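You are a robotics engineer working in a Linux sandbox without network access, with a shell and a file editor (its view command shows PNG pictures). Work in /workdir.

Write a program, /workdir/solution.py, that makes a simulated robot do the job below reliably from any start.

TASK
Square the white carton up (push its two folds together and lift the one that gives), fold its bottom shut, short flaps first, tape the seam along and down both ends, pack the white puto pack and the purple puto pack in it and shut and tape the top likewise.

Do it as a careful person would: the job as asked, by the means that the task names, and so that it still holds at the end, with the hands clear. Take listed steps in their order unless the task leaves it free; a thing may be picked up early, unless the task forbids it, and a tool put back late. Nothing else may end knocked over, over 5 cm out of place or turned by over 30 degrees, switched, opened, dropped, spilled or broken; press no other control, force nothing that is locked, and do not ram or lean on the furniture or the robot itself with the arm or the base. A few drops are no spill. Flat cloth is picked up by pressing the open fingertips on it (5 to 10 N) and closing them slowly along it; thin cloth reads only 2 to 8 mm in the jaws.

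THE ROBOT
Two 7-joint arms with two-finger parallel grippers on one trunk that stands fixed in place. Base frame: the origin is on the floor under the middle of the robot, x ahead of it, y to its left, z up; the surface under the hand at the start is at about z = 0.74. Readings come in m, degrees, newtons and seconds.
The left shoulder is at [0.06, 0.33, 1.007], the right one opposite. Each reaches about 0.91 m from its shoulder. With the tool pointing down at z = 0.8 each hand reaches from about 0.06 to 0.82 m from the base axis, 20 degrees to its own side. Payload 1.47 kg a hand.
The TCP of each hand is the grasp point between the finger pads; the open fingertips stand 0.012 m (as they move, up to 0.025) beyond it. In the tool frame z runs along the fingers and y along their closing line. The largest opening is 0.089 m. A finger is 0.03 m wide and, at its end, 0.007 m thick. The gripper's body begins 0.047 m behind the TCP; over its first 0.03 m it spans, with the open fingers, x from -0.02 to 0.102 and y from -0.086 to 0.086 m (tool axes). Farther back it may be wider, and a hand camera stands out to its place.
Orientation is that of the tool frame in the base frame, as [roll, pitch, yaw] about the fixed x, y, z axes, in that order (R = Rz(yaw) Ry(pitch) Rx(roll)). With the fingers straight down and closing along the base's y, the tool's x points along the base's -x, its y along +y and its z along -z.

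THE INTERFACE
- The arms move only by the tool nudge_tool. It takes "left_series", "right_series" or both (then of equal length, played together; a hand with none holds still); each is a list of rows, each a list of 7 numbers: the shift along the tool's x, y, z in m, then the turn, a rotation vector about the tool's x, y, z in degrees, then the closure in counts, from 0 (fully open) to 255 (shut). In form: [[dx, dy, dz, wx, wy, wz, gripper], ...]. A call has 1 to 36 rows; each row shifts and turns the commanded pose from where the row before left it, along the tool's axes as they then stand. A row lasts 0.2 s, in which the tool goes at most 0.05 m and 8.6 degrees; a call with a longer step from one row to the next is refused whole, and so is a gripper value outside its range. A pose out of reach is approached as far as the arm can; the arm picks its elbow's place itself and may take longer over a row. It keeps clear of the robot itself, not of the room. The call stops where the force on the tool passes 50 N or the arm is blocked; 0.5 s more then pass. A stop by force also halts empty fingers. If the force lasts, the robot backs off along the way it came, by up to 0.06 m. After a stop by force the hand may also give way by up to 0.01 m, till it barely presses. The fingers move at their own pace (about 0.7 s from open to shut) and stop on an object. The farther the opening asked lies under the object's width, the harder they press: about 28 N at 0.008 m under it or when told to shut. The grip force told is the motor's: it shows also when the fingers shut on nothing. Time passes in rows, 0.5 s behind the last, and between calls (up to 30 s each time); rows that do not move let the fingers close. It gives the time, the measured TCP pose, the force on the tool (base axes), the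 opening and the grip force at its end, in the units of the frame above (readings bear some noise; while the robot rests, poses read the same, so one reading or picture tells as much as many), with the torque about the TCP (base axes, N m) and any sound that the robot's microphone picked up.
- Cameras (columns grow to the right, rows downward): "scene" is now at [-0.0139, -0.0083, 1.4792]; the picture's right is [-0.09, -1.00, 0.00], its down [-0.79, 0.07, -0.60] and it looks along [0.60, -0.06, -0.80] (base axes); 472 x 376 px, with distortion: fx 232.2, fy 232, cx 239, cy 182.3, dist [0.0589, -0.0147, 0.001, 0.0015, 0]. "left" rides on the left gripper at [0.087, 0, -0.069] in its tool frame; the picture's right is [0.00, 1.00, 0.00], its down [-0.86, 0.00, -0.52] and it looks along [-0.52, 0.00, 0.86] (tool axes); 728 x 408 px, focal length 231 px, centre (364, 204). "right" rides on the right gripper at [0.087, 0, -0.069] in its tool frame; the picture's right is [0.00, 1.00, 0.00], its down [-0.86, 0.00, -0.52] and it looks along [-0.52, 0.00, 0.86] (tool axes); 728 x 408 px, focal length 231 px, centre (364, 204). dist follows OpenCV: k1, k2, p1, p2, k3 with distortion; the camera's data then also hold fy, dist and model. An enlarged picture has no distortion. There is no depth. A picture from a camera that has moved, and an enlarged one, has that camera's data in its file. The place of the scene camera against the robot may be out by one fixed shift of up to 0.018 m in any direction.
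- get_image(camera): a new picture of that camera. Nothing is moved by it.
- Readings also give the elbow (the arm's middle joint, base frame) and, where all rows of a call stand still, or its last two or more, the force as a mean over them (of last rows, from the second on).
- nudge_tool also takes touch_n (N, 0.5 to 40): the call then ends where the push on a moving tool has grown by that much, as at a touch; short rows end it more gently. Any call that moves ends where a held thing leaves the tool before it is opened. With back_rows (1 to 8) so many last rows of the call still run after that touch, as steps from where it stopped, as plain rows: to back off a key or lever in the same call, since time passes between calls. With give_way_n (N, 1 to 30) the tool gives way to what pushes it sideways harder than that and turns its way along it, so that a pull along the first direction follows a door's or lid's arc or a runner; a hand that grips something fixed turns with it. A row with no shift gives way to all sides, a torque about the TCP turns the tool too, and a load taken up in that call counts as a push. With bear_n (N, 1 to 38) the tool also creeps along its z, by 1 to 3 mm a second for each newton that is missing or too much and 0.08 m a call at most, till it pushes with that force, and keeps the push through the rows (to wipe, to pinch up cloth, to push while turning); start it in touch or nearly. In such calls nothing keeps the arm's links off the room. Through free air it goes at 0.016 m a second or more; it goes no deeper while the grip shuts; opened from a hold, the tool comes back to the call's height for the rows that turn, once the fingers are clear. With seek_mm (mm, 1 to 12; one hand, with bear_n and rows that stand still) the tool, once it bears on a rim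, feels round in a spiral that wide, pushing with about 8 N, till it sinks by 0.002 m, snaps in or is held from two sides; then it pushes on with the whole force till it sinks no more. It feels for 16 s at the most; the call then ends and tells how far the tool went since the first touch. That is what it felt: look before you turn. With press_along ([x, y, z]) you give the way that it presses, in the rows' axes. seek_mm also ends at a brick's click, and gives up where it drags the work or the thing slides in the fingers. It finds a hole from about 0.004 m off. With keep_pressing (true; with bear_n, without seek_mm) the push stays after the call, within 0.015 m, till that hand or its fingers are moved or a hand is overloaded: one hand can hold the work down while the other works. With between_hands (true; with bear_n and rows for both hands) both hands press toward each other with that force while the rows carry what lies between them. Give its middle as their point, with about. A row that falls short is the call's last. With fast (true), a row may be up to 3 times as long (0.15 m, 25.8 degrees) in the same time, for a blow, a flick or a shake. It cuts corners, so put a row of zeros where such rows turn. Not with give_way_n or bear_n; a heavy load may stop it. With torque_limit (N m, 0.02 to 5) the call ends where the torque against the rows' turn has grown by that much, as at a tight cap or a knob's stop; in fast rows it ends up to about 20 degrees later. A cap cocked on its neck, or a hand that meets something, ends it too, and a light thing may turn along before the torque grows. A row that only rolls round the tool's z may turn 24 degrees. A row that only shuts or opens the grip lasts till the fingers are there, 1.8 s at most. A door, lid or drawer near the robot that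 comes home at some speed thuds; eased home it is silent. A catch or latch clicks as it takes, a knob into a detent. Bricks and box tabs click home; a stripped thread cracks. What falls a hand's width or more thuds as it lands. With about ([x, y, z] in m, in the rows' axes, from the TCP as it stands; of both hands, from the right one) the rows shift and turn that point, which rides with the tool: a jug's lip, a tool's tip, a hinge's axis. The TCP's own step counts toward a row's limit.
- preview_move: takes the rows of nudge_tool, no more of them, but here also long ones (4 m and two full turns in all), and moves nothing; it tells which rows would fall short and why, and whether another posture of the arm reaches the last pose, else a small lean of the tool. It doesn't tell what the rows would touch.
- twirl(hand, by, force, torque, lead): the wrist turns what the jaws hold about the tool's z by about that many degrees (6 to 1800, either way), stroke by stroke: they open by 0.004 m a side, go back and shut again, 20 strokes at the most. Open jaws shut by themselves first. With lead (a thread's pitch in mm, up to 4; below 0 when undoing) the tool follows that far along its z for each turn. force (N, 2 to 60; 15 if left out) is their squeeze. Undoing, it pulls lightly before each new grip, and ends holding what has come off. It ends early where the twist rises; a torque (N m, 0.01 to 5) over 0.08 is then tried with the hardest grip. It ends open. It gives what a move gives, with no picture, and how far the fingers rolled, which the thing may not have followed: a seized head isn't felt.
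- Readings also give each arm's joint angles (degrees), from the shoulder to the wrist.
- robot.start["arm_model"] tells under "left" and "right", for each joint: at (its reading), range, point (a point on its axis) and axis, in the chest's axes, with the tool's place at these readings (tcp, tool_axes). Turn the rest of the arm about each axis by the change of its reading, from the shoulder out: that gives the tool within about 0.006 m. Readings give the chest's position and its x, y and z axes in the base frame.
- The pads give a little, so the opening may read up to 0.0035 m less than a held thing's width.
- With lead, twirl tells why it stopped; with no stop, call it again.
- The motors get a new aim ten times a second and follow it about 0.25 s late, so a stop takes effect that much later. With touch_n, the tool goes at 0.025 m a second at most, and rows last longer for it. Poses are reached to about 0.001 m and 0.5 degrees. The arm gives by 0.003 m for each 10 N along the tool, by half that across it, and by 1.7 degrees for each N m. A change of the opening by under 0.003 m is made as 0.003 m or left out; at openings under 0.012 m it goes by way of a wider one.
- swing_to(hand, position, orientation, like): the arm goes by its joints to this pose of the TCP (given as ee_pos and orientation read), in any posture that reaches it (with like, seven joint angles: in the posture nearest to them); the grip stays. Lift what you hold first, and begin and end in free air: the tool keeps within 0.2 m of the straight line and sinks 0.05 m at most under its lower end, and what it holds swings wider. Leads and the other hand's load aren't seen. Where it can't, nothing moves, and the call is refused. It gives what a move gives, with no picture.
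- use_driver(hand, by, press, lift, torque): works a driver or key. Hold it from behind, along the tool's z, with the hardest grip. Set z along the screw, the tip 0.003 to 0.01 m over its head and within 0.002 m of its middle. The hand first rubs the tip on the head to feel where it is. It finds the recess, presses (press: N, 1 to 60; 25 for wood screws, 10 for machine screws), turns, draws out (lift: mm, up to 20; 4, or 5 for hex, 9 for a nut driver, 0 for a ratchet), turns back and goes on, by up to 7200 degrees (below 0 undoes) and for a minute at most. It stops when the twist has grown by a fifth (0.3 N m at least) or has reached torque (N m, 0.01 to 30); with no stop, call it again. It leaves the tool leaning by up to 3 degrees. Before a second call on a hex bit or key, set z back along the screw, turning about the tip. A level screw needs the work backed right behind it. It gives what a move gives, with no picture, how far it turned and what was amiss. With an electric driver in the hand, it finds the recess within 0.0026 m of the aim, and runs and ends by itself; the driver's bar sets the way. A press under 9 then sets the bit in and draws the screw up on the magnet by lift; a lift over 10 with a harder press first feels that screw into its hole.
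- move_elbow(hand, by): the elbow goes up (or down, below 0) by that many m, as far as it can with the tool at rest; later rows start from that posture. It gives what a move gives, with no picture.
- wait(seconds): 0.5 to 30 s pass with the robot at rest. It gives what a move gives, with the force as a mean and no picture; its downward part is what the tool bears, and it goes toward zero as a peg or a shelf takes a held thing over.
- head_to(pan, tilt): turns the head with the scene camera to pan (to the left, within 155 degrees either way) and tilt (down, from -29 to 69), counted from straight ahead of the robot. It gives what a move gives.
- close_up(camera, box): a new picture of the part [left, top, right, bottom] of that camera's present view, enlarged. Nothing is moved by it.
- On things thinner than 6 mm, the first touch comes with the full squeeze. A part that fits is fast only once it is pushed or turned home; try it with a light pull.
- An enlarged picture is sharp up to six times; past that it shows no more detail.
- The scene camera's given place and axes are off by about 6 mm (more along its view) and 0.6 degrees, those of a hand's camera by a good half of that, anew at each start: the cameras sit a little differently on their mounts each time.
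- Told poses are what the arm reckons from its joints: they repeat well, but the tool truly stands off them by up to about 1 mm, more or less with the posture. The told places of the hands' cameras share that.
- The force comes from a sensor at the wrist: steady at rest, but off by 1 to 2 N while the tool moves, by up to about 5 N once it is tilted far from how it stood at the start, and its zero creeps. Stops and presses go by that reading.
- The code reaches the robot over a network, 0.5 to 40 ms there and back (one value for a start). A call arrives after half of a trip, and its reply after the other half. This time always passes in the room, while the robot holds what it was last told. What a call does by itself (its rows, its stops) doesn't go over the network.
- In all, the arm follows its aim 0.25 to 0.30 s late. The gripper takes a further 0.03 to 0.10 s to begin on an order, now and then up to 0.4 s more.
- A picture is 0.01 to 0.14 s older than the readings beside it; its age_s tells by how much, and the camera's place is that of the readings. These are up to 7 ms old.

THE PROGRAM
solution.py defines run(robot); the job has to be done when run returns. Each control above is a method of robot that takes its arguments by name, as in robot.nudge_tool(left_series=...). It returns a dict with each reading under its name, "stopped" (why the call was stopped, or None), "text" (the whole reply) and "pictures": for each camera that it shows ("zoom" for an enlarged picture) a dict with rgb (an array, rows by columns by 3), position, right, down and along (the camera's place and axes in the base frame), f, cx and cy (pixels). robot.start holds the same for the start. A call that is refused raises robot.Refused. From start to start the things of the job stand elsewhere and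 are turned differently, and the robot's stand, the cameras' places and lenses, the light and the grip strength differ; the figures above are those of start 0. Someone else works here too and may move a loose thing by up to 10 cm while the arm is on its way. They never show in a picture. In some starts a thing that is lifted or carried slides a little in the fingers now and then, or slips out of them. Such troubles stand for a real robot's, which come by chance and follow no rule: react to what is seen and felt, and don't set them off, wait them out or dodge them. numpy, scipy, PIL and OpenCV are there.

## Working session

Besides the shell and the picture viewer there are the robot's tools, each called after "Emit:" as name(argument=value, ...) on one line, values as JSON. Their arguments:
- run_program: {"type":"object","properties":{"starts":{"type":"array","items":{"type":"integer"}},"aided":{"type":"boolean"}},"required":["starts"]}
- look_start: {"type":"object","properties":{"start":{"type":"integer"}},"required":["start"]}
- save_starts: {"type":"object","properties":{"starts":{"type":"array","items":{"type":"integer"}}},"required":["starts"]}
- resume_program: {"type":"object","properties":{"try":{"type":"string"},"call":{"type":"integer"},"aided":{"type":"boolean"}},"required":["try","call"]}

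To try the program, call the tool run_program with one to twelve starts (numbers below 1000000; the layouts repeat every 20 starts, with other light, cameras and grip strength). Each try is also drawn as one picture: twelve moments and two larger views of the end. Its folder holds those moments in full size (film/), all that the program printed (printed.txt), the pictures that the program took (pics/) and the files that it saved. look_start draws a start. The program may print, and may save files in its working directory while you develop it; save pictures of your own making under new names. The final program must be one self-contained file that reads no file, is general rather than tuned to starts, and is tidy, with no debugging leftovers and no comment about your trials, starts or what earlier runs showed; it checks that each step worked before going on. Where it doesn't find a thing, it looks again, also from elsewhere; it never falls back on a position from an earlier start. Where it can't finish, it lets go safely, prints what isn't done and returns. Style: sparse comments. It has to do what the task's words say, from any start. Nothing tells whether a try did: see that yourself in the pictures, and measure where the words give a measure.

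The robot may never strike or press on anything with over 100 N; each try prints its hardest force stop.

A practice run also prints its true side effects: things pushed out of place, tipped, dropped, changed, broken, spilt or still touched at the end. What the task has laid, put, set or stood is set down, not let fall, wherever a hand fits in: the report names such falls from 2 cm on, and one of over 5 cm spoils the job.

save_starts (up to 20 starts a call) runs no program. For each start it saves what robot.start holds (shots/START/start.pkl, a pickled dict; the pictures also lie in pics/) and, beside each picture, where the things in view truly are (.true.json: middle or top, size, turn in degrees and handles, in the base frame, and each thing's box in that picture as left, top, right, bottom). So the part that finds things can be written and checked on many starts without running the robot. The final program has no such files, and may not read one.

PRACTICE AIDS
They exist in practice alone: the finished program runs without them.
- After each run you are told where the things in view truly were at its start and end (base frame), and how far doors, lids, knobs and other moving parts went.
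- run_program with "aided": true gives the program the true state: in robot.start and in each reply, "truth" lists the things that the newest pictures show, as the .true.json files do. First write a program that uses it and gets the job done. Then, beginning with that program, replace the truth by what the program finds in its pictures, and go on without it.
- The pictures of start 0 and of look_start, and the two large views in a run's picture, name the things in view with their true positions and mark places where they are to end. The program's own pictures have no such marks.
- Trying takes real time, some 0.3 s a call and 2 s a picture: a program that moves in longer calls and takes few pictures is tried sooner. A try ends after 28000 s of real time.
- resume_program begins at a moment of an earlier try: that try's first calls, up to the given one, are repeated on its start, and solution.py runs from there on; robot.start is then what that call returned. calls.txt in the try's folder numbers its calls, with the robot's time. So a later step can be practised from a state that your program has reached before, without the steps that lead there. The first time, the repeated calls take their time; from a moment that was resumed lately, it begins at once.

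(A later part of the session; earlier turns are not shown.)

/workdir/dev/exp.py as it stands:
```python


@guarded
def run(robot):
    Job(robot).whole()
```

```bash
cd /workdir && ls -la . dev dev/src && cat dev/build.sh
```

```text
.:
total 80
drwxr-xr-x  8 agent agent  4096 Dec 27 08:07 .
drwxr-xr-x 22 root  root   4096 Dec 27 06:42 ..
drwxr-xr-x  2 agent agent  4096 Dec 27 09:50 __pycache__
drwxr-xr-x  4 agent agent  4096 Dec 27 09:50 dev
drwxr-xr-x  2 agent agent  4096 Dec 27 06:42 pics
drwxr-xr-x 62 agent agent  4096 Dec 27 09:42 runs
drwxr-xr-x 22 agent agent  4096 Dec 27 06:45 shots
-rw-r--r--  1 agent agent 39400 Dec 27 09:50 solution.py
drwxr-xr-x  3 agent agent  4096 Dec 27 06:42 start0

dev:
total 5264
drwxr-xr-x 4 agent agent    4096 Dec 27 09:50 .
drwxr-xr-x 8 agent agent    4096 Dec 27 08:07 ..
-rwxr-xr-x 1 agent agent     257 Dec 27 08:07 build.sh
-rw-r--r-- 1 agent agent    1112 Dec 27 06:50 cam.py
-rw-r--r-- 1 agent agent     401 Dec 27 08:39 crop.py
-rw-r--r-- 1 agent agent      50 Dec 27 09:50 exp.py
-rw-r--r-- 1 agent agent    4255 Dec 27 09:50 fake.py
-rw-r--r-- 1 agent agent    2241 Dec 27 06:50 g.py
-rw-r--r-- 1 agent agent     750 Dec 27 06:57 g2.py
-rw-r--r-- 1 agent agent     926 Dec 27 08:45 gunview.py
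-rw-r--r-- 1 agent agent    2423 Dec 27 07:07 ik.py
-rw-r--r-- 1 agent agent     973 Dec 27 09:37 ik10.py
-rw-r--r-- 1 agent agent     468 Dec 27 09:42 ik11.py
-rw-r--r-- 1 agent agent     947 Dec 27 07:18 ik2.py
-rw-r--r-- 1 agent agent    3158 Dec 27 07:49 ik3.py
-rw-r--r-- 1 agent agent    1184 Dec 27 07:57 ik4.py
-rw-r--r-- 1 agent agent    2487 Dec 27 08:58 ik5.py
-rw-r--r-- 1 agent agent    2057 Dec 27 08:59 ik6.py
-rw-r--r-- 1 agent agent    1556 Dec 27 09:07 ik7.py
-rw-r--r-- 1 agent agent     746 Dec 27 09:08 ik8.py
-rw-r--r-- 1 agent agent    1380 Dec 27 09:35 ik9.py
-rw-r--r-- 1 agent agent    2244 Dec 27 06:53 kin.py
-rwxr-xr-x 1 agent agent     163 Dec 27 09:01 l2.sh
-rwxr-xr-x 1 agent agent     235 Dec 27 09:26 l3.sh
-rwxr-xr-x 1 agent agent     223 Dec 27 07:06 last.sh
-rw-r--r-- 1 agent agent    1708 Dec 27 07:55 lay.py
-rw-r--r-- 1 agent agent     831 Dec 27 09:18 lg.py
-rw-r--r-- 1 agent agent    2267 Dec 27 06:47 lib0.py
-rw-r--r-- 1 agent agent    7967 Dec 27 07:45 lib1.py
-rwxr-xr-x 1 agent agent     203 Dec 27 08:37 log.sh
-rw-r--r-- 1 agent agent 2303479 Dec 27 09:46 m.png
-rw-r--r-- 1 agent agent 2386314 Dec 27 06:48 m1.png
-rw-r--r-- 1 agent agent     716 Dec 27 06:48 mont.py
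-rw-r--r-- 1 agent agent  260539 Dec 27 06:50 o0.742.png
-rw-r--r-- 1 agent agent  273448 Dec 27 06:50 o0.785.png
-rw-r--r-- 1 agent agent     711 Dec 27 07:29 ov.py
drwxr-xr-x 2 agent agent    4096 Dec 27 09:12 src
drwxr-xr-x 2 agent agent    4096 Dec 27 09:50 src_049
-rw-r--r-- 1 agent agent     810 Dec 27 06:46 tab.py
-rw-r--r-- 1 agent agent     535 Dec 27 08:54 tail.py
-rw-r--r-- 1 agent agent    1086 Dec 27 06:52 top.py

dev/src:
total 52
drwxr-xr-x 2 agent agent  4096 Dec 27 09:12 .
drwxr-xr-x 4 agent agent  4096 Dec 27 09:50 ..
-rw-r--r-- 1 agent agent 10638 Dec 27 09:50 a_motion.py
-rw-r--r-- 1 agent agent  3833 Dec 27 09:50 b_truth.py
-rw-r--r-- 1 agent agent 21145 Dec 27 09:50 c_job.py
-rw-r--r-- 1 agent agent  3734 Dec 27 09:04 d_log.py
#!/bin/bash
# build.sh eyes-part : solution.py for practice = motion + eyes + job + log + dev/exp.py
cd /workdir; cat dev/src/a_motion.py dev/src/${1:-b_truth}.py dev/src/c_job.py dev/src/d_log.py dev/exp.py > solution.py; python3 -m py_compile solution.py
```

```bash
cd /workdir/dev && cat src/a_motion.py src/b_truth.py src/d_log.py
```

```text
import itertools

import cv2
import numpy as np
from scipy import ndimage
from scipy.spatial.transform import Rotation

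X, Y, Z = np.eye(3)
HANDS = ("left", "right")
SIDE = {"left": 1, "right": -1}
TABLE = 0.74
OPENING = 0.0887
ELBOW_BOUND = -0.54           # the right elbow stays left of this, off the wall
TIP = 0.0245                  # shut fingertips beyond the TCP


class Trouble(Exception):
    """A step did not come out as it should."""


def vec(*a):
    return np.array(a, float)


def unit(a):
    return a / np.linalg.norm(a)


def cos(deg):
    return np.cos(np.radians(deg))


def sin(deg):
    return np.sin(np.radians(deg))


def turn(axis, deg):
    return Rotation.from_rotvec(unit(axis) * np.radians(deg)).as_matrix()


def heading(deg):
    return vec(cos(deg), sin(deg), 0)


def wrap(deg, period=360):
    return (deg + period / 2) % period - period / 2


def frame(z, x):
    z = unit(z)
    x = unit(x - z * (x @ z))
    return np.column_stack([x, np.cross(z, x), z])


def rotvec(R):
    return Rotation.from_matrix(R).as_rotvec()


def closure(gap):
    return int(round(255 * (1 - gap / OPENING)))


class Arm:
    """Kinematics of one arm, to choose postures that last through a move."""

    def __init__(self, model, chest):
        self.zero = np.radians(model["at"])
        self.limits = np.radians(model["range"])
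        self.points = np.array(model["point"]) + chest
        self.axes = np.array([unit(np.array(a, float)) for a in model["axis"]])
        self.tcp = np.array(model["tcp"]) + chest
        self.tool = np.array(model["tool_axes"]).T

    def chain(self, q):
        turns = Rotation.from_rotvec(self.axes * (q - self.zero)[:, None]).as_matrix()
        R, t, points, axes = np.eye(3), np.zeros(3), [], []
        for r, point, axis in zip(turns, self.points, self.axes):
            points.append(R @ point + t)
            axes.append(R @ axis)
            t, R = t + R @ (point - r @ point), R @ r
        return R @ self.tcp + t, R @ self.tool, np.array(points), np.array(axes)

    def step(self, q, p, R, elbow=Z):
        at, tool, points, axes = self.chain(q)
        J = np.vstack([np.cross(axes, at - points).T, 0.3 * axes.T])
        miss = np.r_[p - at, 0.3 * rotvec(R @ tool.T)]
        size = np.linalg.norm(miss)
        dq = J.T @ np.linalg.solve(J @ J.T + 1e-4 * np.eye(6), miss * min(1, 0.1 / (size + 1e-9)))
        idle = np.linalg.svd(J)[2][-1]
        rise = idle[:3] @ np.cross(axes[:3], points[3] - points[:3]) @ elbow
        return dq, size, idle * np.clip(3 * rise, -0.1, 0.1)

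    def solve(self, q, p, R, elbow):
        """A posture near q for the pose, with the elbow drawn that way."""
        for i in range(50):
            dq, miss, drift = self.step(q, p, R, elbow)
            q = np.clip(q + dq + drift * (i < 42), *self.limits.T)
        return q if miss < 0.002 else None

    def room(self, q):
        """Degrees to the nearest joint limit; less with a straight wrist or the elbow near wall or mast."""
        limit = np.degrees(np.minimum(q - self.limits[:, 0], self.limits[:, 1] - q)).min()
        x, y, _ = self.chain(q)[2][3]
        return min(limit, 8 + abs(np.degrees(q[5])), 500 * (y - ELBOW_BOUND), 500 * (np.hypot(x + 0.08, y) - 0.1))

    def follow(self, q, poses):
        """The posture after these poses, and the least room on the way."""
        p0, R0 = self.chain(q)[:2]
        margin = 90.0
        for p, R, *_ in poses:
            w = rotvec(R @ R0.T)
            n = 1 + int(max(np.linalg.norm(p - p0) / 0.04, np.linalg.norm(w) / 0.15))
            for s in np.arange(1, n + 1) / n:
                for _ in range(3):
                    dq, miss, _ = self.step(q, p0 + s * (p - p0), Rotation.from_rotvec(s * w).as_matrix() @ R0)
                    q = q + dq
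                margin = min(margin, self.room(q) if miss < 0.003 else -90)
            if margin < 0:
                break
            p0, R0 = p, R
        return q, margin


class Hands:
    """Moves the tools through poses (position, axes[, closure]) of the base frame."""

    def __init__(self, robot):
        self.robot, self.now = robot, robot.start
        chest = vec(*robot.start["chest position"])
        self.arms = {h: Arm(robot.start["arm_model"][h], chest) for h in HANDS}
        self.aim = {h: self.pose(h) for h in HANDS}
        self.grip = {h: max(0, closure(self.gap(h))) for h in HANDS}
        self.zero = {h: vec(*self.now[h + "_wrist_force"]) for h in HANDS}
        self.load = dict.fromkeys(HANDS)

    def pose(self, h):
        R = Rotation.from_euler("xyz", self.now[h + "_orientation"], degrees=True).as_matrix()
        return vec(*self.now[h + "_ee_pos"]), R

    def force(self, h):
        return vec(*self.now[h + "_wrist_force"]) - self.zero[h]

    def tare(self, *hands):
        for h in hands:
            self.zero[h] = vec(*self.now[h + "_wrist_force"])

    def heard(self, sound):
        return any(line.startswith("heard") and sound in line for line in self.now["text"].splitlines())

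    def gap(self, h):
        return self.now[h + "_finger_gap"]

    def joints(self, h):
        return np.radians(self.now[h + "_joint angles"])

    def wait(self, seconds):
        self.now = self.robot.wait(seconds=seconds)

    def rows(self, paths, step, twist):
        rows, at = {h: [] for h in paths}, dict(self.aim)
        for stage in zip(*paths.values()):
            legs, n = {}, 1
            for h, (p, R, *grip) in zip(paths, stage):
                self.grip[h] = grip[0] if grip else self.grip[h]
                p0, R0 = at[h]
                legs[h], at[h] = (R0, p - p0, rotvec(R0.T @ R)), (p, R)
                n = max(n, np.linalg.norm(p - p0) / step, np.degrees(np.linalg.norm(legs[h][2])) / twist)
            n = int(np.ceil(n - 1e-6))
            for h, (R0, shift, w) in legs.items():
                for i in range(n):
                    R = R0 @ Rotation.from_rotvec(w * i / n).as_matrix()
                    rows[h].append([*(R.T @ shift / n).tolist(), *np.degrees(w / n).tolist(), self.grip[h]])
        return rows, at

    def move(self, paths, step=0.03, twist=7.0, touch=None):
        """Plays the hands' paths together. Returns whether a touch of that force ended them."""
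        rows, end = self.rows(paths, step, twist)
        began = {h: (self.aim[h][0], np.linalg.norm(self.force(h))) for h in paths}
        count = len(next(iter(rows.values())))
        size = -(-count // -(-count // 36))
        for i in range(0, count, size):
            series = {h + "_series": r[i:i + size] for h, r in rows.items()}
            self.now = self.robot.nudge_tool(**series, **({"touch_n": touch} if touch else {}))
            stopped, short = self.now["stopped"], "out of reach" in self.now["text"]
            if stopped or short:
                break
        self.aim = {**end, **{h: self.pose(h) for h in paths if stopped or short}}
        if stopped and touch and "as much as was asked" in stopped:
            return True
        if stopped and "left the tool" in stopped and not any(self.load[h] for h in paths):
            return self.move(paths, step, twist, touch)
        if stopped or short:
            raise Trouble(stopped or "an arm fell short of its aim")
        for h, (start, load) in began.items():
            if max(load, np.linalg.norm(self.force(h))) < 3:
                self.trim(h, end[h][0] - start)
        return False

    def trim(self, h, way):
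        """Rows are relative, so a miss after a long free move shows how the aim is really turned."""
        (p, R), at = self.aim[h], self.pose(h)[0]
        if np.linalg.norm(way) > 0.06 and np.linalg.norm(at - p) > 0.0012:
            self.aim[h] = at, Rotation.from_rotvec(np.cross(way, at - p) / (way @ way + 0.02)).as_matrix() @ R

    def go(self, h, *path, **how):
        return self.move({h: path}, **how)

    def shift(self, shifts, **how):
        return self.move({h: [(self.aim[h][0] + d, self.aim[h][1])] for h, d in shifts.items()}, **how)

    def bear(self, h, way, force, give):
        """Presses on until the tool pushes that way with the force; it gives by about so many mm per N."""
        for _ in range(10):
            lack = force + self.force(h) @ way
            if lack < 1.5:
                return
            self.shift({h: way * min(lack * give / 1000, 0.004)}, step=0.003)
        raise Trouble(f"the {h} hand finds nothing to bear on")

    def close(self, h, grip):
        self.go(h, (*self.aim[h], grip))

    def swing(self, h, p, R, q):
        angles = Rotation.from_matrix(R).as_euler("xyz", degrees=True)
        try:
            self.now = self.robot.swing_to(hand=h, position=p.tolist(), orientation=angles.tolist(),
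                                           like=np.degrees(q).tolist())
        except self.robot.Refused as why:
            raise Trouble(f"the {h} arm can't swing there: {why}")
        if self.now["stopped"] or np.linalg.norm(self.pose(h)[0] - p) > 0.01:
            self.aim[h] = self.pose(h)
            raise Trouble(self.now["stopped"] or f"the {h} arm's swing fell short")
        self.aim[h] = (p, R)

    def posture(self, h, path):
        """A posture at the path's start, elbow high, from which the arm can follow all of it."""
        arm, best = self.arms[h], (0, None)
        for aside, roll in itertools.product((0, 20, -20, 40, -40), (0, -110, 110)):
            q = arm.solve(np.radians([0, 0, 0, 110, 0, 70, roll]), *path[0][:2], cos(aside) * Z + sin(aside) * Y)
            margin = -90 if q is None else arm.follow(q, path)[1]
            if margin > best[0] + 2:
                best = (margin, q)
            if best[0] > 18:
                break
        if best[1] is None:
            raise Trouble(f"out of the {h} arm's reach")
        return best

    def travel(self, paths):
        """Goes through free air to the start of each path: straight if the posture stays good."""
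        straight = {}
        for h, path in paths.items():
            arm, (margin, q) = self.arms[h], self.posture(h, path)
            reached, room = arm.follow(self.joints(h), path[:1])
            room = min(room, arm.follow(reached, path)[1])
            drop = arm.chain(q)[2][3, 2] - arm.chain(reached)[2][3, 2]
            if room < min(15, margin - 3) or drop > 0.02:
                self.swing(h, *path[0][:2], q)
            p, R, *grip = path[0]
            if not (np.allclose(p, self.aim[h][0]) and np.allclose(R, self.aim[h][1]) and grip in ([], [self.grip[h]])):
                straight[h] = path[:1]
        if straight:
            self.move(straight, step=0.04, twist=8.0)
        self.tare(*paths)


class Box:
    HEIGHTS = {"lying": 0.078, "inverted": 0.1255, "upright": 0.0515}

    def __init__(self, centre, yaw, stance):
        self.centre, self.yaw, self.stance = vec(centre[0], centre[1], TABLE), yaw, stance
        self.far, self.left = heading(yaw), heading(yaw + 90)
        self.height = self.HEIGHTS[stance]
        self.top = self.centre + (self.height + 0.05) * Z
        self.face = self.top + 0.0015 * Z


class Eyes:
    def __init__(s, robot, hands):
        s.robot, s.hands, s.T, s.fresh = robot, hands, {}, set()
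        s.take(robot.start); s.n = 0
    def take(s, r):
        for t in r.get('truth') or []:
            s.T[t['name']] = t; s.fresh.add(t['name'])
    def shots(s, cams, label, prior=None):
        import pickle
        s.fresh = set(); pics = {}
        for c in cams:
            r = s.robot.get_image(camera=c); s.take(r); p = dict(r['pictures'][c])
            p['rgb'] = cv2.imencode('.png', np.asarray(p['rgb']))[1]; pics[c] = p
        if isinstance(prior, Box): prior = (prior.centre, prior.yaw, prior.stance)
        s.n += 1
        pickle.dump(dict(label=label, where=_where(), prior=prior, pics=pics, truth=dict(s.T), fresh=s.fresh,
                         now={k: v for k, v in s.hands.now.items() if k.startswith(('left_', 'right_', 'time'))}), open(f'look{s.n:03d}.pkl', 'wb'))
    def state(s):
        ab = lambda n: ''.join(w[0] for w in n.split()[2:4])
        c = s.T.get('white carton', {})
        print('     T', ' '.join(f"{ab(n)}={t['now']:.0f}" for n, t in sorted(s.T.items(), key=lambda a: ab(a[0])[::-1])
              if 'now' in t and n in s.fresh and abs(t['now']) > 1.5 and ab(n) != 'bw'), *((c.get('centre'), c.get('yaw'), c.get('tilt')) if 'white carton' in s.fresh else ()))
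    def peek(s):
        if PEEK:
            s.fresh = set(); s.take(s.robot.close_up(camera='scene', box=[150, 90, 350, 250])); s.state()
    def P(s, n): return vec(*s.T['white carton ' + n]['centre'])
    def thing(s, n):
        t = s.T[n]; print('     ', n, t['centre'], t['yaw'], t.get('tilt'), '' if n in s.fresh else 'STALE'); return vec(*t['centre'][:2], TABLE), t['yaw']
    def _flat(s):
        a, b = s.P('left wall'), s.P('back wall'); u = unit((b - a) * [1, 1, 0])
        c = a + 0.111 * u; c[2] = TABLE
        return c, np.degrees(np.arctan2(u[1], u[0]))
    def survey(s):
        s.shots(['scene', 'left', 'right'], 'survey')
        return s._flat(), {n: s.thing(n + ' puto pack') for n in PACKS}, s.thing('red tape gun')
    def flat(s, old):
        s.shots(['scene', 'left', 'right'], 'flat', old); f = s._flat()
        print('     flat', *f, 'wanted', *old)
        return f
    def pack(s, n, old):
        s.shots(['left'], 'pack ' + n, old); return s.thing(n + ' puto pack')
    def gun(s, old):
        s.shots(['right'], 'gun', old); return s.thing('red tape gun')
    def gun_in_hand(s):
        s.shots(['right'], 'held'); t = s.T['red tape gun']
        p, R = s.hands.pose('right'); G = R @ HELD.T
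        print('     held', (G.T @ (vec(*t['centre']) - p) + HANDLE).round(4), t['yaw'], t.get('tilt'))
    def carton(s, old, label='carton'):
        s.shots(['left', 'right', 'scene'], label, old); s.state()
        a, b = s.P('left wall'), s.P('right wall')
        if not {'white carton left wall', 'white carton right wall'} <= s.fresh:
            print('STALE')
            if label == 'moved': return old
        d = a - b
        if d[1] < 0: d = -d
        yaw = np.degrees(np.arctan2(d[1], d[0])) - 90
        if old.stance != 'lying' and 'white carton' in s.fresh: yaw = wrap(s.T['white carton']['yaw'] + 90, 180)
        print('     box', ((a + b) / 2).round(4), round(yaw, 1))
        return Box((a + b) / 2, yaw, old.stance)
    def moved(s, old):
        return np.linalg.norm(s.carton(old, 'moved').centre - old.centre) > 0.012


import inspect
np.set_printoptions(precision=3, suppress=True, linewidth=200)
PEEK = False
import builtins, traceback
_LOG = None
def print(*a, **k):
    global _LOG
    if __name__ == 'solution': return builtins.print(*a, **k)
    _LOG = _LOG or open('log.txt', 'w')
    builtins.print(*a, **k, file=_LOG, flush=True)
def guarded(fn):
    def run(robot):
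        try: fn(robot)
        except Exception as e:
            print(traceback.format_exc()); builtins.print('FAILED', repr(e)[:200], [f'{f.name}:{f.lineno}' for f in traceback.extract_tb(e.__traceback__)][-5:])
    return run
def _where():
    f = [x for x in inspect.stack(0) if x.frame.f_locals.get('self').__class__.__name__ == 'Job']
    return f"{f[0].function}:{f[0].lineno}" if f else ''
def _logged(fn):
    def w(self, *a, **k):
        hs = [a[0]] if isinstance(a[0], str) else list(a[0])
        try:
            return fn(self, *a, **k)
        finally:
            n = self.now; o = f"{n['time']:.0f} {_where()} {'SW' if fn.__name__ == 'swing' else ''}"
            for h in hs:
                p = self.pose(h)[0]; e = (p - self.aim[h][0]) * 1000
                o += f" {h[0]}{p} F{self.force(h)}" + (f" e{e.round(0)}" if np.linalg.norm(e) > 2 else '')
                if fn.__name__ == 'swing' or k.get('step') == 0.04: o += f" q{np.degrees(self.joints(h)).round(0)}"
            extra = [l for l in n.get('text', '').split('\n') if not l.startswith(('time', 'left_', 'right_', 'chest', 'head', 'stopped', 'truth')) and 'joints allow' not in l and l.strip()]
            if extra: o += ' !! ' + ' | '.join(extra)[:400]
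            print(' '.join(o.replace('. ', ' ').replace('.]', ']').replace('[ ', '[').split()), (n['stopped'] or '').replace('the force on the tool changed by as much as was asked', 'touch').replace('stopped in ', '').split(';')[0][:90], n.get('sound') or '')
    return w
Hands.move = _logged(Hands.move); Hands.swing = _logged(Hands.swing)
_init = Hands.__init__
def _hands(self, robot):
    if 'arm_model' not in robot.start: robot.start['arm_model'] = ARM_MODEL
    _init(self, robot)
    for h in HANDS:
        if self.now[h + '_grip_force'] > 5: self.grip[h] = 255 if self.gap(h) < 0.04 else 125
Hands.__init__ = _hands
ARM_MODEL = {"left": {"at": [40.29, -7.44, -11.89, 121.38, -1.65, 65.94, -150.81], "range": [[-175.0, 175.0], [-116.0, 118.0], [-175.0, 175.0], [-3.0, 181.0], [-175.0, 175.0], [-95.0, 178.0], [-175.0, 175.0]], "point": [[0.06, 0.33, 0.0], [0.06, 0.33, 0.0], [0.031, 0.3545, 0.2905], [0.0769, 0.3299, 0.2972], [0.3786, 0.164, 0.2281], [0.3786, 0.164, 0.2281], [0.4449, 0.1269, 0.1311]], "axis": [[0.0, 0.0, -1.0], [0.6466, 0.7628, 0.0], [0.0988, -0.0838, -0.9916], [0.477, 0.8785, -0.0267], [-0.7971, 0.4452, 0.4081], [0.4874, 0.8732, -0.0004], [0.0006, 0.0001, 1.0]], "slides": [False, False, False, False, False, False, False], "tcp": [0.4448, 0.1269, -0.0187], "tool_axes": [[-1.0, -0.0004, 0.0006], [-0.0004, 1.0, -0.0001], [-0.0006, -0.0001, -1.0]]}, "right": {"at": [81.35, -31.15, -48.09, 121.83, -23.01, 80.95, -138.48], "range": [[-175.0, 175.0], [-116.0, 118.0], [-175.0, 175.0], [-3.0, 181.0], [-175.0, 175.0], [-95.0, 178.0], [-175.0, 175.0]], "point": [[0.06, -0.33, 0.0], [0.06, -0.33, 0.0], [0.0372, -0.4798, 0.2508], [0.0804, -0.456, 0.2689], [0.362, -0.2469, 0.2853], [0.362, -0.2469, 0.2853], [0.4189, -0.1966, 0.1883]], "axis": [[0.0, 0.0, 1.0], [-0.9886,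 0.1504, 0.0], [-0.0778, -0.5114, 0.8558], [-0.5646, 0.7301, 0.3849], [0.7391, 0.6548, -0.1578], [-0.6633, 0.7484, -0.0012], [0.0004, -0.0012, -1.0]], "slides": [False, False, False, False, False, False, False], "tcp": [0.419, -0.1968, 0.0385], "tool_axes": [[-1.0, -0.0004, -0.0004], [-0.0004, 1.0, -0.0012], [0.0004, -0.0012, -1.0]]}}
```

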